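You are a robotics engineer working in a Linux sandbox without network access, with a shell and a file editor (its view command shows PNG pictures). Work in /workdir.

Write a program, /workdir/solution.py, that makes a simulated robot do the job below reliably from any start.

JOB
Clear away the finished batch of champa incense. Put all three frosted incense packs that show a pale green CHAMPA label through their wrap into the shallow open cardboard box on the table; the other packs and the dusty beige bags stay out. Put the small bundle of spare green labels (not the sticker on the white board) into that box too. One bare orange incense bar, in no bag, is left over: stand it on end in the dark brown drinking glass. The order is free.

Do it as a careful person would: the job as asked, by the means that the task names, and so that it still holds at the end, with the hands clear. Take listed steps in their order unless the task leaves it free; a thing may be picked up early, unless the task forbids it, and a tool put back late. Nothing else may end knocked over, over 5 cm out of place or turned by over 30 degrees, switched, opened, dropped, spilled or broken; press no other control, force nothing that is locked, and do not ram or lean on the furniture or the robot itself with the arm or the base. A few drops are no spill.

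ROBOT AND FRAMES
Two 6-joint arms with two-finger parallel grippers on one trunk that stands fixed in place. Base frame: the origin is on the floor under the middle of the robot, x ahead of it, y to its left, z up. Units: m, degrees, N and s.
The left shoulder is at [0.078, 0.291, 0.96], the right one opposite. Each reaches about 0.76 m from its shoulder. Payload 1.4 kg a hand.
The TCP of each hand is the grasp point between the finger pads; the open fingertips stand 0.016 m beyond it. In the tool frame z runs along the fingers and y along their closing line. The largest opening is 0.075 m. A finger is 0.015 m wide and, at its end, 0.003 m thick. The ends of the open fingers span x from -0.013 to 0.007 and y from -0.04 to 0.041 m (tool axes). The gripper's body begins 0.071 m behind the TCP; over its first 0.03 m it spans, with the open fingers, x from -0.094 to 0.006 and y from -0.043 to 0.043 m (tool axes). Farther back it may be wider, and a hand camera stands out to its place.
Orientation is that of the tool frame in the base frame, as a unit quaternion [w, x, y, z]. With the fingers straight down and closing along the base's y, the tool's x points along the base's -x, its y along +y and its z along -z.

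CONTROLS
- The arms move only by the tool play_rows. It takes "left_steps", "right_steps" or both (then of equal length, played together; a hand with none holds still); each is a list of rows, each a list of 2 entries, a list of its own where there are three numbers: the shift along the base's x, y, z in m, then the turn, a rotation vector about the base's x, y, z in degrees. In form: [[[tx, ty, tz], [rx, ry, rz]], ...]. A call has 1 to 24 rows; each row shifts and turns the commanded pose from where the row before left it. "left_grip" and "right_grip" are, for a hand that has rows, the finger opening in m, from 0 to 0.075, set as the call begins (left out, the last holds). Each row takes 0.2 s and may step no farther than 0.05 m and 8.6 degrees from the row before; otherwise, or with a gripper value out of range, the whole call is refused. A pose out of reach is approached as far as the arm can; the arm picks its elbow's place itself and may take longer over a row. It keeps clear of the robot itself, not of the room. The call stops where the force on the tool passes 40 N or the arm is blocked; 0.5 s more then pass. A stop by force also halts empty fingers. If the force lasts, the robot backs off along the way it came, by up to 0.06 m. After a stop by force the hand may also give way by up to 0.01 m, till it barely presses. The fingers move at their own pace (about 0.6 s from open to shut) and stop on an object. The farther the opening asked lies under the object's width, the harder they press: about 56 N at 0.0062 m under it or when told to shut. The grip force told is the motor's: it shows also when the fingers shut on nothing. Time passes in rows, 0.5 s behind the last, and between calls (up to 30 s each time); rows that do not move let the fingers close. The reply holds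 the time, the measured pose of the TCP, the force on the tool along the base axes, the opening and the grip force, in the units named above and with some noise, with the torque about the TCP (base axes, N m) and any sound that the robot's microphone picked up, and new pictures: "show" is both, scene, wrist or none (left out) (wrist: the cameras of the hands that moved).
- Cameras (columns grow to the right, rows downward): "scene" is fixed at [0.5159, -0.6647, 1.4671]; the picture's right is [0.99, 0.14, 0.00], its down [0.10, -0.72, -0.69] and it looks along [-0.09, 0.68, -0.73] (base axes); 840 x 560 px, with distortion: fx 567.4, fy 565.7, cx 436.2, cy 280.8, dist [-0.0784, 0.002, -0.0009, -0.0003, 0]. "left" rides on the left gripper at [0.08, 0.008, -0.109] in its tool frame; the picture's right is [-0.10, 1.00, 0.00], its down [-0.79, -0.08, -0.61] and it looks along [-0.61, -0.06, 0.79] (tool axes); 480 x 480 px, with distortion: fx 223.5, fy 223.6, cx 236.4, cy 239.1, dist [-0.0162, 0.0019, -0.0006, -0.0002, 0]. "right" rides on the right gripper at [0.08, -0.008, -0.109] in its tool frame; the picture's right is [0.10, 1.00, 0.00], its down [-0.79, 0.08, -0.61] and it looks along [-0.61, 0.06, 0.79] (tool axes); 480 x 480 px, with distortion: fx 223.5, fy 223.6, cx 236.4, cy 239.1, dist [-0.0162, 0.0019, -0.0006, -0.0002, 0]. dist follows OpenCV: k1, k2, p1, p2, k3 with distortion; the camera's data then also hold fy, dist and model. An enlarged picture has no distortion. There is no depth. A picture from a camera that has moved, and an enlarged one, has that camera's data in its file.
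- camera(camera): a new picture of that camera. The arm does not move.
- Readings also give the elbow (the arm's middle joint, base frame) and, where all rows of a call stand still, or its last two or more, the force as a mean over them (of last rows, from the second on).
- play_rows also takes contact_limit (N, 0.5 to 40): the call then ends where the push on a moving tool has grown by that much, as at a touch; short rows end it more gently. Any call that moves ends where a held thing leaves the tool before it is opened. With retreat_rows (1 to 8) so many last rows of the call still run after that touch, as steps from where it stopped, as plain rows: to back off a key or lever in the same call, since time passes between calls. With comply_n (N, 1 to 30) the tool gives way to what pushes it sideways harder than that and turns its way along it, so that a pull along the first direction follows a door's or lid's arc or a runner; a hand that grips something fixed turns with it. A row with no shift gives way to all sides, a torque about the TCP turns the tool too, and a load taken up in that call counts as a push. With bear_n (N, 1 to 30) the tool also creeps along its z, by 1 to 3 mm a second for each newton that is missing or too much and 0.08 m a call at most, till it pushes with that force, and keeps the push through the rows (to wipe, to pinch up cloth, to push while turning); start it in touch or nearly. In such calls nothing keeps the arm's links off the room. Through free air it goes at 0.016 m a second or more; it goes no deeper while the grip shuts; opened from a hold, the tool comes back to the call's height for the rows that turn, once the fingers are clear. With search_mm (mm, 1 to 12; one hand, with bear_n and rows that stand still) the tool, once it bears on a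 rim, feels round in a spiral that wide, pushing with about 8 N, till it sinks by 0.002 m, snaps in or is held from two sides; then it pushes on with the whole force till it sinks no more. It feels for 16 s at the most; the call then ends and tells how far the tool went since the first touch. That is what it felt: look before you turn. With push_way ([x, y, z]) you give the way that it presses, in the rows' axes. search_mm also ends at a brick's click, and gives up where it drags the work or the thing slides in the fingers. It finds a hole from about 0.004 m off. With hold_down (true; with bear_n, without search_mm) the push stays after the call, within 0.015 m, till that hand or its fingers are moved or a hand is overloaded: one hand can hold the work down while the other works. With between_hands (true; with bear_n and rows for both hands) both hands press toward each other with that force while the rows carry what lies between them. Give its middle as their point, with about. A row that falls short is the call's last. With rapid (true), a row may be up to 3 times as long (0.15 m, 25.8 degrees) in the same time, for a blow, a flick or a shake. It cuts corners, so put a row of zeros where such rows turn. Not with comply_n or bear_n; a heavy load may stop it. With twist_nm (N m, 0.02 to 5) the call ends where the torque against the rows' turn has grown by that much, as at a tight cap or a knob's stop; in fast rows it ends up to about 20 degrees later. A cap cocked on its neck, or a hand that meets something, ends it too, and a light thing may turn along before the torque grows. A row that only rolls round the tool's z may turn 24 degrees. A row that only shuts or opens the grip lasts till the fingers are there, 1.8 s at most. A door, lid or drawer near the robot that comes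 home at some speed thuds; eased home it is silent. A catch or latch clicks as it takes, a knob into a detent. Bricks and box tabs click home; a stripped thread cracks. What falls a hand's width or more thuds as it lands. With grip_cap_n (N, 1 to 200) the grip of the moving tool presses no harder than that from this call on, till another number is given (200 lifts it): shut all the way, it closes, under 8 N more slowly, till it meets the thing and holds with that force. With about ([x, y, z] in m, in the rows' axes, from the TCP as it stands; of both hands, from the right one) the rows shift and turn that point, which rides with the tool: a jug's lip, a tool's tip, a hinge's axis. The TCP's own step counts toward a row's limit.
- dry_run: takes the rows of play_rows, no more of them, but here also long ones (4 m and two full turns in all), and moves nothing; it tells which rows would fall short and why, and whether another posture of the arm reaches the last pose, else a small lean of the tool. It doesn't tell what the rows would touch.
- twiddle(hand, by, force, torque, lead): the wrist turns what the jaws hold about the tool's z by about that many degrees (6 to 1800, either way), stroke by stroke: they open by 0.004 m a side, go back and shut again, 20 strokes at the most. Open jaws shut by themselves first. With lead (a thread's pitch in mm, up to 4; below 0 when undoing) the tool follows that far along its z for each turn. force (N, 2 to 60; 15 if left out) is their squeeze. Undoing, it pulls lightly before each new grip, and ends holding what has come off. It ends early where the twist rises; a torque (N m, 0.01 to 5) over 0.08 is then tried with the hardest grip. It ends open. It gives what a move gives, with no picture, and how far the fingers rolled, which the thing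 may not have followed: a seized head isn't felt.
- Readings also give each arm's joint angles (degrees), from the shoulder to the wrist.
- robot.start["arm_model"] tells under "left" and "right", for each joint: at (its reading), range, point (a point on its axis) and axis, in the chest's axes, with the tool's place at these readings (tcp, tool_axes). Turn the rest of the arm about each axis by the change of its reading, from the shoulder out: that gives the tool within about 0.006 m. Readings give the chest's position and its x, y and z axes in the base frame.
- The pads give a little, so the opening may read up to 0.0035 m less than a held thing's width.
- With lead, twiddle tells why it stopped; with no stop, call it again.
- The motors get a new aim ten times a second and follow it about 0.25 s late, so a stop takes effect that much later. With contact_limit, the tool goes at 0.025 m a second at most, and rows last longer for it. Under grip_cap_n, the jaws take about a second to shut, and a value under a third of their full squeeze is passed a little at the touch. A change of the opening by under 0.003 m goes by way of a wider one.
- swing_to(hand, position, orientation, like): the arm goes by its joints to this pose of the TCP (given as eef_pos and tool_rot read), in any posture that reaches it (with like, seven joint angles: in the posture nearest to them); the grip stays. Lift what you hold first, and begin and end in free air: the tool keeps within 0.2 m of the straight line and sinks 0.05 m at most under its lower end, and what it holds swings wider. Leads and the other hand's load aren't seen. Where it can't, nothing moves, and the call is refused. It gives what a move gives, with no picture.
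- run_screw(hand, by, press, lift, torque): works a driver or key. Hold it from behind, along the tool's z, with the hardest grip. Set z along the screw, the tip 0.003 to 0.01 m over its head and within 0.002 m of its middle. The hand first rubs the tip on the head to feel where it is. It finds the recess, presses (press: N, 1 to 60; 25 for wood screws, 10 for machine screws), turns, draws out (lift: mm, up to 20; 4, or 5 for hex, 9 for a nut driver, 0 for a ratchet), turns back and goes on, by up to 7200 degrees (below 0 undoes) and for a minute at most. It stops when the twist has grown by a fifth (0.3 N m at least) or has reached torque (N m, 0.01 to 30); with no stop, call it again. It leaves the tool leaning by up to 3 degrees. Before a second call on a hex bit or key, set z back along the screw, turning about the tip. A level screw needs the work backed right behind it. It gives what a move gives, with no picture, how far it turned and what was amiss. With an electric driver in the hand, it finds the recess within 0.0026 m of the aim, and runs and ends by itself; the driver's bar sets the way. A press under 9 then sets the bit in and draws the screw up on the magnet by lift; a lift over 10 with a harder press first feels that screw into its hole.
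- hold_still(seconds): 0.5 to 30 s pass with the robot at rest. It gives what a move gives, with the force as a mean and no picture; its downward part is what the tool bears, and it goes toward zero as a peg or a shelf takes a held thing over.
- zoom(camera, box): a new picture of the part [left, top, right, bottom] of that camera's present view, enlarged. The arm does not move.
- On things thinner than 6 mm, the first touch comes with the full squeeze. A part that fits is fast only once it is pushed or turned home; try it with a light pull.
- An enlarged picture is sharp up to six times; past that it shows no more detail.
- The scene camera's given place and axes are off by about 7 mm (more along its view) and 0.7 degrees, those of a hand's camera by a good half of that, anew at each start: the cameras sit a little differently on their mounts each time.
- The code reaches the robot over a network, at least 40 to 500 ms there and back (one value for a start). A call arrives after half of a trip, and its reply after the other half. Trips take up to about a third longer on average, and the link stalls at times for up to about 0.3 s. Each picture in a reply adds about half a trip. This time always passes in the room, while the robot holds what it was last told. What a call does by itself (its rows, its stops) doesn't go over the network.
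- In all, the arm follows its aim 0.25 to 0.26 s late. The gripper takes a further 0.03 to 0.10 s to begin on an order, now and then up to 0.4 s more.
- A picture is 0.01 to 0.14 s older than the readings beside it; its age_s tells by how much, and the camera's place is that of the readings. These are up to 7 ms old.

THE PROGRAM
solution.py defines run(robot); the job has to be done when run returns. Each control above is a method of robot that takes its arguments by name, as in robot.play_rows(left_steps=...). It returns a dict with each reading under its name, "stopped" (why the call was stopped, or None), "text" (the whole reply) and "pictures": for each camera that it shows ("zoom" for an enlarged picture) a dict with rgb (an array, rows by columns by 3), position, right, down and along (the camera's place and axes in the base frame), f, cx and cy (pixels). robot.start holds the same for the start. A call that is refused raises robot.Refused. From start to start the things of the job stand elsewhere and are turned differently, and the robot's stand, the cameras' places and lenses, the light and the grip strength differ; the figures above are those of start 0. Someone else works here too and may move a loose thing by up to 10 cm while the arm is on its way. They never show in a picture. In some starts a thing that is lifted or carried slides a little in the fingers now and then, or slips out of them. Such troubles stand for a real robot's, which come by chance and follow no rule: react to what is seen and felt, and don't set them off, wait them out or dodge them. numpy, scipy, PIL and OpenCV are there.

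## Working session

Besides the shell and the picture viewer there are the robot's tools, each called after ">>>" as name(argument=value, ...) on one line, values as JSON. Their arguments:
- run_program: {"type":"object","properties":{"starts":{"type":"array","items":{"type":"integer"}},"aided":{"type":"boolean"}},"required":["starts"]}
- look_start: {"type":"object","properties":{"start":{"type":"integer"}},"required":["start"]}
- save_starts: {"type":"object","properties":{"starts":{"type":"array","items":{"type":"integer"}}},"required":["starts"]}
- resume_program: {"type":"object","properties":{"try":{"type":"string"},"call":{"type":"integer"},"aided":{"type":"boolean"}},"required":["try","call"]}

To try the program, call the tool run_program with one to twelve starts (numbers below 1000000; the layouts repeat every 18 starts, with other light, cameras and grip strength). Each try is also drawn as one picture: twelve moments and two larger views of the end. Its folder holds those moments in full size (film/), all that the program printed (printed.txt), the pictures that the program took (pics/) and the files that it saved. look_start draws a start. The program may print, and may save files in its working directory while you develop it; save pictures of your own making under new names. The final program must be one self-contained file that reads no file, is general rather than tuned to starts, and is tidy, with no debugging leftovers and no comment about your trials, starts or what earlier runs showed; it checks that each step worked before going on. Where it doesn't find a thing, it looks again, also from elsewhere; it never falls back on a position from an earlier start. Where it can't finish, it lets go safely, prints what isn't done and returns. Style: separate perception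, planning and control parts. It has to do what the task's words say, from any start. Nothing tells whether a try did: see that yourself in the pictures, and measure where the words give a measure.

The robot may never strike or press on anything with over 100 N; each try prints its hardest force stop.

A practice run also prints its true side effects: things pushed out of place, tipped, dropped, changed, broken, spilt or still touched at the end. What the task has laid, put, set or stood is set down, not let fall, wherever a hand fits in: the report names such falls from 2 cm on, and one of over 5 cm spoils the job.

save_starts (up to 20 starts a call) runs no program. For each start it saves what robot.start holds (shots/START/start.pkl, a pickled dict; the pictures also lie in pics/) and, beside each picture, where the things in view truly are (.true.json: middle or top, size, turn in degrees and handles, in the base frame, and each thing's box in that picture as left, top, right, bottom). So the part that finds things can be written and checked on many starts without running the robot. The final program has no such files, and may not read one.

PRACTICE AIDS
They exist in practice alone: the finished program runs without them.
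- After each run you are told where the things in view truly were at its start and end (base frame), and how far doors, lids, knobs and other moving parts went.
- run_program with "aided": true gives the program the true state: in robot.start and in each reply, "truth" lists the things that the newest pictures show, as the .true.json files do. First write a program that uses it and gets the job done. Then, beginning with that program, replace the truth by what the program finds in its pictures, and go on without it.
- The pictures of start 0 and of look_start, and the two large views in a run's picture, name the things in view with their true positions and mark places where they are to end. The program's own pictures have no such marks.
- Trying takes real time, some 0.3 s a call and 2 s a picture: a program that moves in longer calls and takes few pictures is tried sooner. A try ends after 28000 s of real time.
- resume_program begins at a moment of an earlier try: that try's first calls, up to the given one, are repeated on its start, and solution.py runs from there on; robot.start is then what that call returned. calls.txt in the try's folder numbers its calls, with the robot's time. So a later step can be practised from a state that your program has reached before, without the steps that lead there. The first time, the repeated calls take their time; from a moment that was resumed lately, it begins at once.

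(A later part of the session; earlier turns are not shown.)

```bash
cd /workdir/src; cat 30_things.py
```

```text
# ======================================================================================
# Perception: finding the things
# ======================================================================================

@dataclass(frozen=True, eq=False)
class Thing:
    """A block or an upright round thing on a level surface; `heading` is that of its length."""
    kind: str
    centre: np.ndarray
    heading: float
    size: tuple                              # length, width, height
    score: float = 1.0
    foot: float = TABLE_Z
    view: View = None                        # the picture that it was found in
    tilt: float = 0.0                        # how steeply it rises along its heading, if it leans on something
    fallen: bool = False                     # whether it was found by its outline alone, after a slip

    @property
    def axes(self):
        return np.array([unit(self.heading), unit(self.heading + np.pi / 2)])

    @property
    def frame(self):
        """The pose of its own frame, whose origin is the middle of its underside."""
        return at_height(self.centre, self.foot), turn(self.heading * UP) @ turn([0, -self.tilt, 0])

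    @property
    def top(self):
        return self.foot + self.size[2] + self.size[0] / 2 * abs(np.sin(self.tilt))

    def local(self, places):
        return (np.asarray(places)[..., :2] - self.centre) @ self.axes.T

    def outside(self, places):
        """How far places lie outside its outline (below zero: inside)."""
        if self.kind in ROUND:
            return np.linalg.norm(self.local(places), axis=-1) - self.size[0] / 2
        excess = np.abs(self.local(places)) - np.array(self.size[:2]) / 2
        return np.linalg.norm(np.maximum(excess, 0), axis=-1) + np.minimum(excess.max(-1), 0)

    def spine(self, count=9):
        return self.centre + np.outer(np.linspace(-0.5, 0.5, count) * self.size[0], self.axes[0])

    def corners(self):
        return self.centre + CORNERS * np.array(self.size[:2]) / 2 @ self.axes


CORNERS = np.array([(1, 1), (1, -1), (-1, -1), (-1, 1)])
SIZES = {"pack": (0.183, 0.038, 0.014), "bar": (0.17, 0.014, 0.011), "bundle": (0.048, 0.034, 0.011),
         "box": (0.26, 0.22, 0.07), "glass": (0.075, 0.075, 0.125), "bowl": (0.094, 0.094, 0.041)}
ROUND = ("glass", "bowl")
BOX_WALL = 0.005
BOX_FLOOR = TABLE_Z + 0.004
GLASS_FLOOR = TABLE_Z + 0.004


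class Strips:
    """Means of a feature over rectangles that lie at a fixed offset from every cell of a raster."""

    def __init__(self, features, seen, source, grid, reach):
        corner = source.cell(grid.place((0, 0)))
        self.warp = np.c_[(source.axes @ grid.axes.T)[::-1, ::-1], corner[::-1]]
        self.features, self.grid, self.pad = features, grid, int(reach / grid.step) + 2
        self.shape = tuple(n - 2 * self.pad for n in grid.shape)
        self.turned = {"seen": (self._turn(seen) > 0.99).astype(np.float32)}
        self.means = {}

    def mean(self, name, along, across):
        """NaN where less than half of the rectangle is seen."""
        (i, rows), (j, columns) = (self._span(*sorted(limits)) for limits in (along, across))
        if (name, rows, columns) not in self.means:
            if name not in self.turned:
                self.turned[name] = self._turn(self.features[name]) * self.turned["seen"]
            share, total = (cv2.blur(self.turned[n], (columns, rows), anchor=(0, 0)) for n in ("seen", name))
            self.means[name, rows, columns] = total / np.where(share > 0.5, share, np.float32("nan"))
        return self.means[name, rows, columns][i:i + self.shape[0], j:j + self.shape[1]]

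    def _turn(self, values):
        return cv2.warpAffine(values.astype(np.float32), self.warp, self.grid.shape[::-1],
                              flags=cv2.INTER_LINEAR | cv2.WARP_INVERSE_MAP)

    def _span(self, low, high):
        count = int(round((high - low) / self.grid.step + 1e-6)) + 1
        return self.pad + int(round((low + high) / 2 / self.grid.step - (count - 1) / 2)), count


def colour_features(rgb, seen, step):
    """Brightness without glints, three hues, and the dark lines that seams and outlines make."""
    logs = log_colour(rgb)
    red, green, blue = np.moveaxis(logs, -1, 0)

    def disc(diameter):
        return cv2.getStructuringElement(cv2.MORPH_ELLIPSE, (max(3, int(diameter / step) | 1),) * 2)

    light = logs.mean(2)
    calm = cv2.morphologyEx(light, cv2.MORPH_OPEN, disc(0.005))
    seam = np.clip(cv2.dilate(np.where(seen, calm, 0), disc(0.007)) - light - 0.03, 0, 0.12) / 0.12
    ridge = cv2.morphologyEx(light, cv2.MORPH_TOPHAT, disc(0.012))
    rim = np.tanh(ridge / 0.15) * np.clip((red - blue) / 0.45, 0, 1)
    return {"light": light, "calm": calm, "green": green - red, "warm": red - blue,
            "yellow": green - blue, "orange": red + 1.5 * (red - blue), "seam": seam, "rim": rim}


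def average(parts, default):
    return np.mean([np.nan_to_num(part, nan=default) for part in parts], 0)


def pieces(half, count):
    limits = np.linspace(-half, half, count + 1)
    return list(zip(limits, limits[1:]))


def bar_score(strips, size):
    """An orange strip, set off from both sides all along and from beyond its ends."""
    half, core = size[0] / 2, (-0.005, 0.005)
    parts = []
    for along in pieces(half - 0.004, 4):
        beside = np.fmax(*(strips.mean("orange", along, (s * 0.011, s * 0.016)) for s in (-1, 1)))
        parts.append(np.tanh(strips.mean("orange", along, core) - beside))
    ends = [np.tanh(0.6 * (strips.mean("orange", (s * (half - 0.012), s * half), core)
                           - strips.mean("orange", (s * (half + 0.001), s * (half + 0.013)), core)))
            for s in (-1, 1)]
    hue = np.clip(np.minimum(strips.mean("warm", (-half, half), core) / 0.5,
                             strips.mean("yellow", (-half, half), core) / 0.25), 0, 1)
    return hue * (0.7 * average(parts, 0.4) + 0.3 * average(ends, 0.2))


def bundle_score(strips, size):
    """A patch that is greener and brighter than what lies on each of its four sides."""
    along, across = (-size[0] / 2, size[0] / 2), (-size[1] / 2, size[1] / 2)
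    sides = [((s * (along[1] + 0.001), s * (along[1] + 0.009)), across) for s in (-1, 1)]
    sides += [(along, (s * (across[1] + 0.001), s * (across[1] + 0.009))) for s in (-1, 1)]

    def tone(*where):
        return (2.0 * strips.mean("green", *where) + 0.25 * strips.mean("light", *where)
                - 0.3 * strips.mean("warm", *where))

    inside = tone(along, across)
    contrasts = np.array([np.nan_to_num(np.tanh(inside - tone(*side)), nan=0.2) for side in sides])
    return (0.4 * contrasts.mean(0) + 0.6 * contrasts.min(0)
            + np.clip(strips.mean("green", along, across), -0.3, 0.15))


def box_score(strips, size):
    """A thin light line of cardboard all round."""
    parts = []
    for axis, sign in itertools.product((0, 1), (-1, 1)):
        middle = size[axis] / 2 - 0.002
        for piece in pieces(size[1 - axis] / 2 - 0.01, 3):
            def line(offset):
                band = (sign * (middle + offset),) * 2
                return strips.mean("rim", *((band, piece) if axis == 0 else (piece, band)))

            parts.append(np.fmax(line(-0.001), line(0.001)) - np.fmin(line(-0.008), line(0.008)))
    return average(parts, 0.25)


def label_contrast(strips, size):
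    """How much greener a pack's greenest label-sized part is than the parts next to that."""
    across = (0.004 - size[1] / 2, size[1] / 2 - 0.004)
    best = np.full(strips.shape, -1, np.float32)
    for middle in np.arange(-0.048, 0.049, 0.008):
        label = np.fmin(*(strips.mean("green", (middle - 0.02, middle + 0.02), (0, a)) for a in across))
        rest = np.fmax(*(strips.mean("green", (middle + s * 0.028, middle + s * 0.044), across) for s in (-1, 1)))
        best = np.fmax(best, label - rest)
    return best


def wrap_score(strips, size):
    """A light, colourless strip with a seam or an outline along both sides and a step at its ends."""
    half, side = size[0] / 2, size[1] / 2
    core = (0.006 - side, side - 0.006)
    lines = [strips.mean("seam", along, (s * side,) * 2) for along in pieces(half - 0.01, 2) for s in (-1, 1)]
    ends = [np.tanh((strips.mean("calm", (s * (half - 0.012), s * (half - 0.001)), core)
                     - strips.mean("calm", (s * half, s * (half + 0.01)), core)) / 0.4) for s in (-1, 1)]
    rough = strips.mean("seam", (0.01 - half, half - 0.01), (0.004 - side, side - 0.004))
    tinted = np.clip(strips.mean("warm", (-half, half), core) - 0.25, 0, 1)
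    return 0.6 * average(lines, 0.3) + 0.4 * average(ends, 0.2) - 0.8 * rough - 2 * tinted


def pack_score(strips, size):
    return wrap_score(strips, size) + np.clip(label_contrast(strips, size) / 0.05, 0, 1) - 1


@dataclass(frozen=True)
class Model:
    """How a kind of thing is looked for."""
    score: callable
    level: float                             # the height above its foot at which its outline is true
    coarse_step: float
    coarse_turn: float
    least: float                             # the least score of one that is known to be there
    sure: float                              # the least score of one that is found anew
    widths: tuple = ()


MODELS = {"bar": Model(bar_score, 0.0055, 0.003, 4 * DEG, 0.45, 0.5),
          "bundle": Model(bundle_score, 0.007, 0.003, 15 * DEG, 0.3, 0.35),
          "box": Model(box_score, 0.07, 0.003, 2 * DEG, 0.4, 0.5),
          "pack": Model(pack_score, 0.009, 0.002, 3 * DEG, 0.3, 0.58, (0.034, 0.037, 0.04, 0.043))}


def scan(view, kind, centre, span, step, headings, widths, foot, keep=1):
    """The best poses of a thing whose middle lies within `span` (x, y) round `centre`."""
    model, (length, _, height) = MODELS[kind], SIZES[kind]
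    reach = length / 2 + 0.016
    source = Grid(centre, np.array(span) + 2 * np.hypot(reach, max(widths) / 2 + 0.016), step)
    rgb, seen = view.ortho(source, foot + model.level)
    features = colour_features(rgb, seen, step)
    found = []
    for heading in headings:
        turned = np.abs([unit(heading), unit(heading + np.pi / 2)]) @ span
        grid = Grid(centre, turned + 2 * (reach + 3 * step), step, heading)
        strips = Strips(features, seen, source, grid, reach)
        for width in widths:
            scores = np.nan_to_num(model.score(strips, (length, width)), nan=-1)
            peaks = np.argwhere((scores == cv2.dilate(scores, np.ones((7, 7)))) & (scores > 0.15))
            for peak in sorted(map(tuple, peaks), key=lambda p: -scores[p])[:2 * keep]:
                place = grid.place(refine_peak(scores, peak) + strips.pad)
                if (np.abs(place - centre) <= np.array(span) / 2).all():
                    found.append(Thing(kind, place, wrap(heading, np.pi), (length, width, height),
                                       float(scores[peak]), foot))
    return distinct(found)[:keep]


def overlap(thing, other):
    return (other.outside(thing.spine()) < 0.3 * thing.size[1]).mean() >= 0.3


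def distinct(things):
    """The best-scoring things that do not lie on one another, best first."""
    kept = []
    for thing in sorted(things, key=lambda t: -t.score):
        if not any(overlap(thing, other) for other in kept):
            kept.append(thing)
    return kept


def refit(view, thing, shift=0.012, swing=4 * DEG):
    """The thing's exact pose near where it is believed to be, or None if it is not there."""
    model = MODELS[thing.kind]
    fine_turn = model.coarse_turn / 4
    swing = max(swing, model.coarse_turn)
    step = 0.0015 if thing.kind == "box" else 0.001
    best = scan(view, thing.kind, thing.centre, (2 * shift, 2 * shift), step,
                thing.heading + np.arange(-swing, swing + 1e-6, fine_turn),
                model.widths or thing.size[1:2], thing.foot)
    return best[0] if best and best[0].score > model.least else None


def search(view, kind, area, keep):
    """Rough poses of the likeliest things of a kind anywhere in an area."""
    model, (x0, x1, y0, y1) = MODELS[kind], area
    return scan(view, kind, np.array([x0 + x1, y0 + y1]) / 2, (x1 - x0, y1 - y0), model.coarse_step,
                np.arange(0, np.pi, model.coarse_turn), SIZES[kind][1:2], TABLE_Z, keep)


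def ring_scores(view, kind, grid):
    """For each cell, how well the edges round it follow the rim of a round thing standing there."""
    diameter, _, height = SIZES[kind]
    rgb, seen = view.ortho(grid, TABLE_Z + height)
    logs = cv2.GaussianBlur(log_colour(rgb), (0, 0), 0.7)
    planes = np.dstack([logs.mean(2), 1.5 * (logs[..., 0] - logs[..., 2]), 1.5 * (logs[..., 1] - logs[..., 0])])
    slope = np.gradient(planes, grid.step, axis=0) + 1j * np.gradient(planes, grid.step, axis=1)
    seen = cv2.erode(seen.astype(np.uint8), np.ones((5, 5)))
    edges = seen * (slope ** 2).sum(2) / ((np.abs(slope) ** 2).sum(2) + 20.0 ** 2)
    span = np.arange(-int(diameter / grid.step), int(diameter / grid.step) + 1) * grid.step
    offsets = span[:, None] + 1j * span
    ring = np.clip((0.003 - np.abs(np.abs(offsets) - diameter / 2 + 0.0012)) / grid.step + 0.5, 0, 1)
    kernel = ring / ring.sum() * np.exp(2j * np.angle(offsets))

    def gathered(values, weights):
        return cv2.filter2D(values.astype(np.float32), -1, weights.astype(np.float32), borderType=cv2.BORDER_CONSTANT)

    fit = gathered(edges.real, kernel.real) + gathered(edges.imag, kernel.imag)
    return fit / np.maximum(gathered(seen, np.abs(kernel)), 0.7)


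def wall_score(view, glass):
    """How well straight edges run down both sides of a rim, as they do on a glass but not on a bowl."""
    sight = glass.centre - view.pose()[0][:2]
    across = np.array([-sight[1], sight[0]]) / np.linalg.norm(sight)
    shares = np.linspace(0.05, 0.55, 30)[:, None]
    radii = glass.size[0] / 2 - 0.0055 * (1 - shares) + np.linspace(-0.007, 0.007, 15)
    edges = []
    for side in (-1, 1):
        places = glass.centre + side * radii[..., None] * across
        rgb, seen = view.sample(at_height(places, TABLE_Z + glass.size[2] * shares))
        steps = log_colour(rgb[:, 3:]) - log_colour(rgb[:, :-3])
        steps = np.dstack([steps.mean(2), 2 * (steps[..., 0] - steps[..., 2])])
        steps *= seen[:, 3:, None] / np.sqrt((steps ** 2).sum(2, keepdims=True) + 0.08 ** 2)
        edges.append(np.linalg.norm(steps.mean(0), axis=1).max())
    return float(min(edges))


def find_rings(view, kind, area, least):
    """Rims at the height and of the size of a kind of round thing, best first."""
    grid = Grid.over(np.array(area) + [-0.05, 0.05, -0.05, 0.05], 0.0015)
    scores = ring_scores(view, kind, grid)
    peaks = np.argwhere((scores == cv2.dilate(scores, np.ones((61, 61)))) & (scores > least))
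    rings = [Thing(kind, grid.place(refine_peak(scores, peak)), 0.0, SIZES[kind], float(scores[peak]))
             for peak in map(tuple, peaks)]
    return sorted((ring for ring in rings if within(ring.centre, area)), key=lambda ring: -ring.score)


def rim_contrast(view, ring):
    """How much lighter a rim is than what shows inside it."""
    places = ring.centre + np.array([0.005, 0.01, 0.015, 0.02, 0.036])[:, None, None] * unit(np.arange(60) * np.pi / 30)
    light = log_colour(view.sample(at_height(places, TABLE_Z + ring.size[2]))[0]).mean(2)
    return float(np.median(light[-1]) - np.median(light[:-1]))


def find_glass(view, area):
    """The best rim that has tall straight walls under it and is not filled with something light."""
    rings = [ring for ring in find_rings(view, "glass", area, 0.5) if wall_score(view, ring) > 0.72]
    return max(rings, default=None,
               key=lambda ring: ring.score + wall_score(view, ring) + min(rim_contrast(view, ring), 0))


def within(place, area):
    return area[0] <= place[0] <= area[1] and area[2] <= place[1] <= area[3]


def around(place, reach):
    return place[0] - reach, place[0] + reach, place[1] - reach, place[1] + reach


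def find_box(view, area):
    """The box, sought round the largest light patch of cardboard colour."""
    grid = Grid.over(area, 0.005)
    rgb, seen = view.ortho(grid, TABLE_Z + SIZES["box"][2])
    logs = log_colour(rgb)
    cardboard = seen * (logs[..., 0] - logs[..., 2] > 0.5) * rgb[..., 0]
    middle = cv2.GaussianBlur(cardboard, (0, 0), 0.07 / grid.step, borderType=cv2.BORDER_CONSTANT)
    rough = search(view, "box", around(grid.place(np.unravel_index(middle.argmax(), grid.shape)), 0.11), 1)
    box = refit(view, rough[0]) if rough else None
    return box if box and box.score > MODELS["box"].sure else None


def likeness(first, second, thing, reach=0.0):
    """How alike a thing's place looks in two views, up to a small shift; -1 if too little is seen."""
    grid = Grid(thing.centre, np.array(thing.size[:2]) + 0.024 + 2 * reach, 0.0015, thing.heading)
    planes, sight = [], []
    for view in (first, second):
        rgb, seen = view.ortho(grid, thing.foot + 0.7 * thing.size[2])
        red, green, blue = np.moveaxis(cv2.morphologyEx(log_colour(rgb), cv2.MORPH_OPEN, np.ones((3, 3))), -1, 0)
        looks = np.dstack([(red + green + blue) / 3, red - blue, 2 * (green - red)])
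        planes.append(blur_seen(looks, seen, 1.0) - blur_seen(looks, seen, 0.012 / grid.step))
        sight.append(seen)
    pad = int(reach / grid.step)
    rows, columns = np.array(grid.shape) - 2 * pad
    fixed, best = np.s_[pad:pad + rows, pad:pad + columns], -1.0
    for i, j in itertools.product(range(2 * pad + 1), repeat=2):
        both = sight[0][fixed] & sight[1][i:i + rows, j:j + columns]
        if both.mean() > 0.2:
            a, b = planes[0][fixed][both], planes[1][i:i + rows, j:j + columns][both]
            best = max(best, float((a * b).sum() / np.sqrt((a * a).sum() * (b * b).sum() + 1e-9)))
    return best


def bar_contrast(view, feet, tops, shares):
    """How well an orange bar from each foot to its top stands out, along these shares of it."""
    origin = view.pose()[0]
    across = np.cross(tops - feet, feet - origin)
    across /= np.linalg.norm(across, axis=1, keepdims=True)
    spine = feet[:, None] + shares[:, None] * (tops - feet)[:, None]
    offsets = np.array([-0.0135, -0.004, 0.0, 0.004, 0.0135])
    points = spine[:, :, None] + offsets[:, None] * across[:, None, None]
    rgb, _ = view.sample(points.reshape(len(feet), -1, 3), 0.001 / view.pixel_size(feet[0]))
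    logs = log_colour(rgb).reshape(len(feet), len(shares), len(offsets), 3)
    looks = np.stack([logs[..., 0], 2 * (logs[..., 0] - logs[..., 2])], -1)
    core = looks[:, :, 1:4]
    own = np.median(core[:, shares > 0], axis=(1, 2))[:, None, None]
    unlike = np.tanh(np.linalg.norm(looks - own, axis=-1) / 0.35)
    sides = unlike[:, shares > 0][..., [0, 4]].mean((1, 2)) - 1.5 * unlike[:, shares > 0, 1:4].mean((1, 2))
    end = unlike[:, shares < 0, 1:4].mean((1, 2)) if (shares < 0).any() else sides
    return np.clip(own[:, 0, 0, 1] / 1.2, 0, 1) * (0.6 * sides + 0.4 * end)


def find_bar_foot(view, foot, top):
    """How far across the line of sight a hanging bar's foot lies from where it is expected."""
    across = np.linalg.svd((foot - view.pose()[0])[None])[2][1:]
    steps = np.arange(-0.036, 0.037, 0.0015)
    shifts = np.array(list(itertools.product(steps, steps))) @ across
    shares = np.r_[np.linspace(-0.11, -0.06, 4), np.linspace(0.03, 0.15, 6), np.linspace(0.2, 0.6, 8)]
    scores = bar_contrast(view, foot + shifts, top + 0.7 * shifts, shares)
    scores -= 0.05 * (np.linalg.norm(shifts, axis=1) / 0.03) ** 2
    return shifts[scores.argmax()], float(scores.max())


def bar_in_glass(view, glass):
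    """How well a bar that stands or leans in the glass shows round the height of the rim."""
    places = np.array(list(itertools.product(np.arange(-0.036, 0.037, 0.003), repeat=2)))
    places = places[np.linalg.norm(places, axis=1) < 0.036]
    feet = np.vstack([at_height(glass.centre - share * places, GLASS_FLOOR) for share in (-0.5, 0, 0.5)])
    ways = np.tile(at_height(glass.centre + places, TABLE_Z + glass.size[2]), (3, 1)) - feet
    tops = feet + SIZES["bar"][0] * ways / np.linalg.norm(ways, axis=1, keepdims=True)
    return float(bar_contrast(view, feet, tops, np.linspace(0.72, 0.97, 10)).max())


def screened(points, viewpoint, holders):
    """Whether the wall of one of these open, upright things stands between each point and a viewpoint."""
    behind = np.zeros(points.shape[:-1], bool)
    for holder in holders:
        below = (holder.top - points[..., 2:]) / (viewpoint[2] - points[..., 2:])
        along = np.array([holder.outside(points + share * below * (viewpoint - points)) for share in (0, 0.3, 0.7, 1)])
        behind |= (below[..., 0] > 0) & (along.min(0) < 0.002) & (along.max(0) > -0.008)
    return behind


def covers_box_floor(view, box, thing):
    """The share of a thing's expected outline, as far as the walls show it, that is not cardboard."""
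    grid = Grid(thing.centre, np.array(thing.size[:2]) + 0.02, 0.002, thing.heading)
    rgb, seen = view.ortho(grid, thing.top)
    seen &= ~screened(at_height(grid.places(), thing.top), view.pose()[0], [box])
    logs = log_colour(rgb[seen])
    return float(np.mean(logs[:, 0] - logs[:, 2] < 0.45)) if seen.mean() > 0.2 else None


def pack_freshness(view, pack):
    """Green of a pack's label less the beige of its wrap: high for CHAMPA, low for the dusty bags."""
    grid = Grid(pack.centre, (pack.size[0] - 0.03, 0.02), 0.002, pack.heading)
    rgb, seen = view.ortho(grid, pack.top)
    if seen.mean() < 0.5:
        return -1.0
    red, green, blue = log_colour(rgb[seen]).T
    return float(np.percentile(green - red, 88) - np.median(red - blue))


def find_table_edge(views):
    """The x of the table's near edge: the long line across that all views agree on."""
    grid = Grid.over((0.15, 0.44, -0.45, 0.45), 0.002)
    lines = 0
    for view in views:
        rgb, seen = view.ortho(grid, TABLE_Z)
        logs = cv2.blur(log_colour(rgb), (9, 1))
        planes = np.dstack([logs.mean(2), 4 * (logs[..., 1] - logs[..., 0])])
        steps = np.tanh(np.linalg.norm(planes[4:] - planes[:-4], axis=2) / 0.25) * (seen[4:] & seen[:-4])
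        steps -= ndimage.median_filter(steps, (15, 1))
        rows, columns = np.indices(steps.shape)
        slanted = [ndimage.map_coordinates(steps, [rows + slope * (columns - grid.middle[1]), columns], order=1)
                   for slope in np.linspace(-0.03, 0.03, 13)]
        lines = lines + np.mean(slanted, 2).max(0)
    edges = grid.place(np.c_[np.arange(len(lines)) + 2, np.zeros(len(lines))])[:, 0]
    return float(edges[np.argmax(lines * (edges > STAND_EDGE + 0.025))])


def block_points(thing, margin=0.0):
    """The corners of a block, or points round the top and foot of a round thing."""
    half = np.array(thing.size[:2]) / 2 + margin
    outline = half * (unit(np.arange(16) * np.pi / 8) if thing.kind in ROUND else CORNERS)
    position, axes = thing.frame
    return position + np.vstack([at_height(outline, 0.0), at_height(outline, thing.size[2])]) @ axes.T


def arrivals(before, after, taken):
    """The later of two scene views, light where a thing has come to lie that was taken from its place."""
    earlier, later = (cv2.GaussianBlur(log_colour(view.pixels[..., 0 if taken.kind == "bar" else 2]), (0, 0), 0.8)
                      for view in (before, after))
    gain = later - earlier - np.median(later - earlier)
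    values = (gain + np.where(after.covered(block_points(taken), 1), 0.55, -0.06)) / 0.3
    return after.painted(ndimage.grey_opening(values, 5) * (before.pixels[..., 3] > 0))


def paleness(view):
    """A view that is light where something is pale, which neither the table nor cardboard is."""
    blue = log_colour(view.pixels[..., 2])
    return view.painted(1 + (blue - np.percentile(blue[view.pixels[..., 3] > 0], 99)) / 1.2)


def resting(poses, length, ground):
    """The height of the middle and the tilt with which a rod settles at each pose (x, y, heading)."""
    along, tilts = np.linspace(-0.5, 0.5, int(length / 0.004)) * length, np.arange(-48, 49, 2) * DEG
    heights = ground(poses[:, None, :2] + along[:, None] * unit(poses[:, None, 2])).astype(np.float32)
    rises = np.where(np.abs(along) <= length / 2 * np.cos(tilts)[:, None], np.outer(np.tan(tilts), along), np.inf)
    middles = np.array([(heights - rise).max(1) for rise in rises.astype(np.float32)])
    return middles.min(0).astype(float).round(4), tilts[middles.argmin(0)]


def outline_scores(view, size, poses, ground, holders, reach):
    """How much lighter a view is just inside the outline of a block at each pose than just outside."""
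    foot, tilt = resting(poses, size[0], ground)
    middle, origin = at_height(poses, foot + size[2] / 2), view.pose()[0]
    axes = np.stack([at_height(np.cos(tilt)[:, None] * unit(poses[:, 2]), np.sin(tilt)),
                     at_height(unit(poses[:, 2] + np.pi / 2), 0.0)], 1)
    sight = (origin - middle)[:, None]
    slant = np.abs(dot(axes, sight)) / np.maximum(dot(np.cross(axes[:, :1], axes[:, 1:]), sight), 0.1)
    half = (np.array(size[:2]) + size[2] * slant)[:, None] / 2
    rim = np.array([(a, s) for a in np.linspace(-0.8, 0.8, 7) for s in (-1, 1)]
                   + [(s, a) for a in (-0.4, 0, 0.4) for s in (-1, 1)])
    outward = np.trunc(rim)
    points = middle[:, None] + np.concatenate([rim * half - outward * np.minimum(reach, half),
                                               rim * half + outward * reach], 1) @ axes
    grey, seen = view.sample(points)
    (inner, outer), seen = np.split(grey[..., 0] / 255, 2, 1), seen & ~screened(points, origin, holders)
    inner_seen, outer_seen = np.split(seen, 2, 1)
    return (inner_seen * (inner - np.where(outer_seen, outer, 0.5))).mean(1), foot, tilt


def find_fallen(view, thing, ground, holders, wanted):
    """The pose of a thing that shows light in a view, at one of the `wanted` places, however it lies."""
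    random, grid = np.random.default_rng(0), Grid.over(WORK_AREA, 0.004)
    grey, seen = view.ortho(grid, TABLE_Z + 0.015)
    places = grid.places()[ndimage.binary_opening(seen & (grey[..., 0] > 150)) & wanted(grid.places())]
    if not len(places):
        return None
    poses = np.c_[random.choice(places, 9000) + random.normal(0, 0.012, (9000, 2)), random.uniform(0, np.pi, 9000)]
    for spread in (0.012, 0.008, 0.005, 0.003, 0.002, 0.001):
        scores, foot, tilt = outline_scores(view, thing.size, poses, ground, holders, max(spread, 0.003))
        order = np.argsort(-scores * wanted(poses[:, :2]))
        k = order[0]
        best = replace(thing, centre=poses[k, :2], heading=poses[k, 2], score=float(scores[k]), foot=float(foot[k]),
                       tilt=tilt[k])
        poses = np.repeat(poses[order[:30]], 50, 0)
        poses += random.normal(0, spread, poses.shape) * [1, 1, 2 / thing.size[0]] * random.random((len(poses), 1))
    return best if best.score > 0.3 else None


class Clutter:
    """Where unnamed things lie on the table.

    The table is dark and the things on it are light, but so is its sheen.  Sheen moves with the
    viewpoint, so a place is bare if any view shows it dark, and stays so while it looks the same.
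    """

    def __init__(self, edge):
        self.grid = Grid.over(WORK_AREA, 0.002)
        self.on_table = self.grid.places()[..., 0] > edge
        self.taken = self.on_table.copy()
        self.last_light = np.full(self.grid.shape, np.nan)
        self.named = np.zeros(self.grid.shape, bool)

    def taken_at(self, places):
        return ndimage.map_coordinates(self.taken, np.moveaxis(self.grid.cell(places), -1, 0), order=0)

    def update(self, scene_view, other_views, things):
        light, dark, seen = self._look(scene_view, things)
        change = light - self.last_light
        change -= np.nanmedian(change[seen & self.on_table]) if np.isfinite(change[seen]).any() else 0
        arrived = ndimage.binary_opening(seen & ~dark & (change > 0.3), iterations=2)
        named = np.any([t.outside(self.grid.places()) < 0.007 for t in things] + [~self.on_table], 0)
        stayed = seen & (np.abs(change) < 0.12)
        self.taken = (self.taken | arrived | self.named & stayed) & ~dark & ~named
        self.last_light, self.named = np.where(seen, light, self.last_light), named
        self.clear(other_views, things)

    def clear(self, views, things):
        for view in views:
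            self.taken &= ~self._look(view, things)[1]
        self.taken = ndimage.binary_opening(self.taken, iterations=2)

    def _look(self, view, things):
        rgb, seen = view.ortho(self.grid, TABLE_Z + 0.007)
        origin = view.pose()[0]
        for thing in things:
            if thing.size[2] > 0.03:
                points = block_points(thing, 0.004)
                stretch = (origin[2] - TABLE_Z) / np.maximum(origin[2] - points[:, 2:], 0.02)
                shadow = self.grid.cell(origin + (points - origin) * stretch)[:, ::-1].astype(np.int32)
                seen &= cv2.fillConvexPoly(np.ones(seen.shape, np.uint8), cv2.convexHull(shadow), 0) > 0
        logs = log_colour(rgb)
        light = logs.mean(2)
        if (seen & self.on_table).sum() < 1000:
            return light, np.zeros_like(seen), np.zeros_like(seen)
        low, high = np.percentile(light[seen & self.on_table], (20, 97))
        tinted = logs[..., 0] - logs[..., 2] > 0.55
        return light, seen & (light < low + np.where(tinted, 0.25, 0.6) * (high - low)), seen
```

```bash
cd /workdir/src; cat 35_survey.py 50_control.py
```

```text
# ======================================================================================
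# Perception: keeping track of the whole table
# ======================================================================================

@dataclass
class Scene:
    """What is known of the table."""
    edge: float
    clutter: Clutter
    viewpoint: np.ndarray
    box: Thing = None
    glass: Thing = None
    bowls: list = field(default_factory=list)
    loose: list = field(default_factory=list)        # things of the job that lie on the table
    boxed: list = field(default_factory=list)        # those that lie in the box
    bar_stands: bool = False
    dropped: dict = field(default_factory=dict)      # for each kind the last thing that has slipped from the fingers

    @property
    def area(self):
        return self.edge + 0.01, 0.8, -0.55, 0.42

    def to_do(self, kind):
        """How many things of a kind are not yet where they belong."""
        done = sum(thing.kind == kind for thing in self.boxed) + (kind == "bar" and self.bar_stands)
        return COUNTS[kind] - done

    def unseen(self):
        """The kinds of things that are needed and have not been found."""
        lost = [kind for kind in COUNTS if sum(thing.kind == kind for thing in self.loose) < self.to_do(kind)]
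        return lost + [kind for kind in ("box", "glass") if getattr(self, kind) is None]

    def things(self):
        return [thing for thing in (self.box, self.glass, *self.bowls, *self.loose) if thing]

    def out_of_sight(self, places):
        """Whether the box or the glass hides places on the table from the scene camera."""
        holders = [holder for holder in (self.box, self.glass) if holder]
        return screened(at_height(places, TABLE_Z + 0.01), self.viewpoint, holders)

    def unexplained(self, places):
        """Whether places are on the table and nothing is known to lie there."""
        free = (places[..., 0] > self.edge) & (self.out_of_sight(places) | ~self.clutter.taken_at(places))
        return np.all([free] + [thing.outside(places) > 0 for thing in self.bowls + self.loose + self.boxed], 0)

    def ground(self):
        """A function that tells for places how high whatever lies or stands there reaches."""
        grid = self.clutter.grid
        places, within_box = grid.places(), -self.box.outside(grid.places())
        heights = TABLE_Z + SIZES["pack"][2] * (self.clutter.taken & ~self.out_of_sight(places))
        heights = np.select([within_box > BOX_WALL, within_box > 0], [BOX_FLOOR, self.box.top], heights)
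        for thing in self.bowls + self.loose + self.boxed:
            heights = np.maximum(heights, thing.top * (thing.outside(places) < 0))
        return lambda at: ndimage.map_coordinates(heights, np.moveaxis(grid.cell(at), -1, 0), order=0, mode="nearest")


COUNTS = {"bar": 1, "pack": 3, "bundle": 1}


def turned_like(thing, earlier):
    """The same pose, with the one of its two headings that is nearer to the earlier one."""
    return replace(thing, heading=earlier.heading + wrap(thing.heading - earlier.heading, np.pi))


class Eyes:
    """Takes and reads the pictures."""

    def __init__(self, robot):
        self.robot = robot
        self.registration = Registration()
        self.errors = self.registration.errors
        self.scene = self.overview = None
        self.reply, self.close_ups = robot.start, []
        self.freshest = {}                   # for each camera, the highest freshness of a pack so far

    def view(self, reply, camera):
        if camera == "scene":
            self.reply, self.close_ups = reply, []
        return View(reply["pictures"][camera], camera, self.errors[camera], reply)

    def calibrate(self, reply, hand_views):
        overview = self.view(reply, "scene")
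        self.registration.calibrate(overview, hand_views)
        edge = find_table_edge([overview, *hand_views])
        self.scene = Scene(edge, Clutter(edge), overview.pose()[0])

    def located(self, reply, hand, held=None):
        """A hand's picture with its true pose; `held` are tool-frame points of a thing in that hand."""
        view = self.view(reply, hand)
        if held is not None:
            view.hide(view.tool[0] + held @ view.tool[1].T, 20, np.zeros(6))
        self.registration.locate(self.overview, view)
        return view

    def close_up(self, view, points):
        """An enlarged part of the newest scene picture that shows these points."""
        if view.camera != "scene":
            return view
        for close in self.close_ups:
            pixels = close.project(points)
            if (pixels > 0).all() and (pixels < close.pixels.shape[1::-1]).all():
                return close
        pixels, whole = view.project(points), np.array(view.pixels.shape[1::-1])
        size = whole * np.clip((1.5 * np.ptp(pixels, axis=0) / whole).max(), 0.25, 1)
        corner = np.clip((pixels.min(0) + pixels.max(0) - size) / 2, 0, whole - size)
        zoom = self.robot.zoom(camera="scene", box=[int(v) for v in (*corner, *(corner + size))])
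        self.close_ups.append(View(zoom["pictures"]["zoom"], "scene", view.error, self.reply))
        return self.close_ups[-1]

    def survey(self, reply, hand_views=(), slipped=None):
        """Take stock in a scene picture with the arms out of the way, and in hand pictures.

        What looks as it did is kept, and the rest is sought all over the table.
        """
        scene, before, self.overview = self.scene, self.overview, self.view(reply, "scene")
        views = [self.overview, *hand_views]
        self.find_holders(views)
        self._find_bowls(views)
        if slipped:
            self._find_slipped(slipped, arrivals(before, self.overview, slipped))
        alike = {thing: likeness(thing.view, self.overview, thing) if thing.view.camera == "scene" else 1.0
                 for thing in scene.loose}
        scene.loose = [thing for thing, value in alike.items() if value > 0.95]
        doubtful = [thing for thing, value in alike.items() if 0.65 < value <= 0.95]
        for kind in ("pack", "bar", "bundle"):
            for view in views:
                if kind in scene.unseen():
                    self._add(self._find(view, kind))
        self._add(doubtful)
        for thing, view in itertools.product(scene.dropped.values(), views):
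            if thing.kind != "bar" and thing.kind in scene.unseen():
                self._add(self._find_fallen(thing, view, paleness(view), scene.unexplained))
        scene.clutter.update(self.overview, hand_views, scene.things())

    def find_holders(self, views):
        """Find the box and the glass; what lies in the box goes with it."""
        scene, area = self.scene, (self.scene.edge, 0.8, -0.45, 0.4)
        old, box, glass = scene.box, None, None
        for view in views:
            box = box or (old and refit(view, old)) or find_box(view, area)
            near = find_rings(view, "glass", around(scene.glass.centre, 0.012), 0.45) if scene.glass else []
            glass = glass or (near[0] if near else find_glass(view, area))
        if old and box:
            box = turned_like(box, old)
            scene.boxed = [replace(t, centre=box.centre + old.local(t.centre) @ box.axes,
                                   heading=t.heading + box.heading - old.heading) for t in scene.boxed]
        scene.box, scene.glass = box or old, glass or scene.glass

    def _find_bowls(self, views):
        """Find the low round things; the rim and the foot of the glass look like them too."""
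        scene = self.scene
        for view in views if scene.glass else ():
            origin = view.pose()[0]
            above = origin[2] - TABLE_Z - np.array([SIZES["bowl"][2], SIZES["glass"][2]])
            mimics = scene.glass.centre, origin[:2] + (scene.glass.centre - origin[:2]) * above[0] / above[1]
            for bowl in find_rings(view, "bowl", scene.area, 0.58):
                others = [b for b in scene.bowls if np.linalg.norm(b.centre - bowl.centre) > 0.13]
                apart = np.linalg.norm(bowl.centre - mimics, axis=1).min() > 0.06
                if apart and (view is self.overview or len(others) == len(scene.bowls) < 2):
                    scene.bowls = others + [bowl]

    def _find_slipped(self, thing, news):
        """Find what has just slipped from the fingers by what is new in the scene picture."""
        scene = self.scene
        if thing.kind == "bar":
            mouth = replace(scene.glass, foot=scene.glass.top - 0.02, size=(0.06, 0.06, 0.06))
            filled = news.pixels[news.covered(block_points(mouth), 1), 0].mean() > 0.05 * 255
            scene.bar_stands = bool(filled) and self.bar_is_in_glass(self.overview)
        self._add(self._find_fallen(thing, self.overview, news, lambda places: places[..., 0] > scene.edge))

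    def _find_fallen(self, thing, view, marked, wanted):
        found = find_fallen(marked, thing, self.scene.ground(), (self.scene.box, self.scene.glass), wanted)
        return [replace(found, view=view, fallen=True)] if found else []

    def _add(self, things):
        for thing in things:
            if thing.kind in self.scene.unseen() and self._is_new(thing):
                self.scene.loose.append(thing)

    def _is_new(self, thing):
        """Whether this is not a part of something known; only what was dropped may lie on or in that."""
        scene = self.scene
        if any(overlap(thing, other) and thing.foot < other.top - 0.005
               for other in scene.loose + scene.boxed if other.kind == thing.kind):
            return False
        return thing.kind in scene.dropped or all(
            other.outside(thing.centre) > 0 for other in scene.things() if other is not scene.glass)

    def _find(self, view, kind):
        """The things of a kind that a view shows and that are not yet known, likeliest first."""
        rough = [thing for thing in search(view, kind, self.scene.area, 12)
                 if thing.score > 0.7 * MODELS[kind].least and self._is_new(thing)]
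        rough = self._fresh(view, rough)[:5] if kind == "pack" else rough[:2]
        found = [refit(self.close_up(view, block_points(t, 0.025)), self._settled(t)) for t in rough]
        found = distinct([replace(t, view=view) for t in found if t and t.score > MODELS[kind].sure])
        return sorted(found, key=lambda t: t.foot)

    def _settled(self, thing):
        box = self.scene.box
        return replace(thing, foot=BOX_FLOOR if box and box.outside(thing.centre) < 0 else TABLE_Z)

    def _fresh(self, view, packs):
        """Those that are not dusty bags with a greenish stain, in this view or in the scene camera's."""
        values = [pack_freshness(view, pack) for pack in packs]
        best = max([self.freshest.get(view.camera, -1)] + [v for v, p in zip(values, packs) if p.score > 0.5])
        self.freshest[view.camera] = best
        return [pack for pack, value in zip(packs, values) if value > best - 0.15 and (
            view is self.overview or self.scene.out_of_sight(pack.spine()).any()
            or pack_freshness(self.overview, pack) > self.freshest.get("scene", -1) - 0.15)]

    def confirm(self, thing, close, whole, unmoved):
        """The exact pose of a thing that a hand hovers over, or None if it is no longer there.

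        If it is known to be `unmoved`, a large difference is the hand's own and is made up for.
        """
        found = refit(close, thing, 0.03)
        if found and found.score > 0.6 * thing.score:
            along, across = thing.local(found.centre)
            clear = found.score > 0.9 * thing.score and not thing.fallen
            if abs(along) < 0.016 and abs(across) < 0.012 or clear and unmoved:
                share = 1.0 if thing.kind == "bundle" else 0.5
                return replace(thing, centre=thing.centre + [share * along, across] @ thing.axes,
                               heading=turned_like(found, thing).heading)
            if clear:
                return None
        alike = max(likeness(thing.view, close, thing, 0.006), likeness(thing.view, whole, thing) - 0.2)
        return thing if unmoved or alike > 0.45 else None

    def bar_foot_error(self, view, foot, top):
        """The true place of a hanging bar's foot less the expected one, or None if it is not seen."""
        points = np.array([foot, top])[:, None] + 0.045 * np.vstack([np.eye(3), -np.eye(3)])
        shift, score = find_bar_foot(self.close_up(view, points.reshape(-1, 3)), foot, top)
        return shift if score > 0.3 else None

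    def bar_is_in_glass(self, view):
        tall = replace(self.scene.glass, size=(0.1, 0.1, 0.18))
        return bar_in_glass(self.close_up(view, block_points(tall)), self.scene.glass) > 0.3


# ======================================================================================
# Control
# ======================================================================================

class Trouble(Exception):
    """A step has not worked out."""


class Body:
    """Moves the arms along paths of true joint angles and minds what they have been told."""

    ROW_SHIFT, ROW_TURN, MOST_ROWS = 0.046, 8 * DEG, 24
    STILL = [[0.0, 0.0, 0.0], [0.0, 0.0, 0.0]]
    SAG = 0.012                              # how far a soft arm stays behind when it turns to rise
    # Newtons that count as a touch in each attempt, and the height up to which that is believed.
    TOUCHES = ((9, 0.003), (15, 0.007), (22, 0.01), (22, 0.01))

    def __init__(self, robot):
        self.robot, self.reply = robot, robot.start
        self.aims = {hand: read_pose(robot.start, hand) for hand in HANDS}
        self.offsets = {hand: np.zeros(6) for hand in HANDS}       # true joint angles less their readings

    def joints(self, hand):
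        return arm_joints(hand, *read_pose(self.reply, hand)) + self.offsets[hand]

    def pose(self, hand):
        return arm_pose(hand, self.joints(hand))

    def width(self, hand):
        return self.reply[hand + "_grip_width"]

    def follow(self, paths, grips=None, show="none", pace=1.0):
        """Play a path for one hand or for both; the hands come to rest before a picture."""
        rows = {hand: self._rows(hand, path, pace) for hand, path in paths.items()}
        count = max(map(len, rows.values())) + (1 if show == "none" else 2)
        calls = np.array_split(np.arange(count), -(-count // self.MOST_ROWS))
        for part in calls:
            steps = {hand: [own[k] if k < len(own) else self.STILL for k in part] for hand, own in rows.items()}
            if self._play(steps, grips or {}, show=show if part is calls[-1] else "none"):
                raise Trouble(self.reply["stopped"].split(";")[0])
        return self.reply

    def move(self, hand, pose, **options):
        return self.follow({hand: straight(hand, self.pose(hand), pose)}, **options)

    def grip(self, hand, opening):
        self._play({hand: [self.STILL]}, {hand: opening})
        return self.width(hand)

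    def rise(self, hand, height):
        """Go straight up, as far as the arm reaches."""
        start = self.pose(hand)
        path = straight(hand, start, raised(start, height + self.SAG))
        reached = np.isfinite(path).all(1).cumprod().sum()
        if reached > 1:
            self.follow({hand: path[:reached]})

    def touch_down(self, hand, pose, beyond):
        """Feel down to a pose, and at most so far beyond it; tells how far above it the hand has stopped.

        Friction keeps the joints behind their command, so that lag is measured and made up for.
        It can also feign a touch, so after an early one the hand tries again more firmly.
        """
        height = self.pose(hand)[0][2] - pose[0][2]
        self.move(hand, raised(pose, height - 0.012))
        lag = arm_joints(hand, *self.aims[hand]) - arm_joints(hand, *read_pose(self.reply, hand))
        for force, believed in self.TOUCHES:
            start = raised(pose, self.pose(hand)[0][2] - pose[0][2])
            rows = self._rows(hand, straight(hand, start, raised(pose, -beyond)) + lag, 0.25)
            touched = self._play({hand: rows[:self.MOST_ROWS]}, {}, contact_limit=force)
            height = self.pose(hand)[0][2] - pose[0][2]
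            if not touched or height < believed:
                break
        return height

    def _rows(self, hand, path, pace):
        joints = np.vstack([arm_joints(hand, *self.aims[hand]), path[1:] - self.offsets[hand]])
        if not np.isfinite(joints).all():
            raise Trouble("a pose is out of reach")
        position, axes = arm_pose(hand, joints)
        effort = np.maximum(np.linalg.norm(np.diff(position, axis=0), axis=1) / self.ROW_SHIFT,
                            Rotation.from_matrix(axes[1:] @ axes[:-1].transpose(0, 2, 1)).magnitude() / self.ROW_TURN)
        progress = np.r_[0, np.cumsum(effort / pace + 1e-9)]
        marks = np.linspace(0, progress[-1], int(np.ceil(progress[-1])) + 1)
        position, axes = arm_pose(hand, np.array([np.interp(marks, progress, angles) for angles in joints.T]).T)
        return [[(position[k + 1] - position[k]).tolist(), (turn_between(axes[k], axes[k + 1]) / DEG).tolist()]
                for k in range(len(marks) - 1)]

    def _play(self, steps, grips, **options):
        """Play rows; tells whether the call was stopped."""
        options.update({hand + "_steps": rows for hand, rows in steps.items()})
        options.update({hand + "_grip": float(opening) for hand, opening in grips.items()})
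        try:
            self.reply = self.robot.play_rows(**options)
        except self.robot.Refused as refusal:
            raise Trouble(f"a move was refused ({refusal})") from refusal
        for hand, rows in steps.items():
            for shift, rotation in rows:
                position, axes = self.aims[hand]
                self.aims[hand] = position + shift, turn(np.array(rotation) * DEG) @ axes
            if self.reply["stopped"] or any(key.startswith(hand + " hand out of reach") for key in self.reply):
                self.aims[hand] = read_pose(self.reply, hand)
        if "left the tool" in (self.reply["stopped"] or ""):
            raise Trouble("it has slipped from the fingers")
        return bool(self.reply["stopped"])
```

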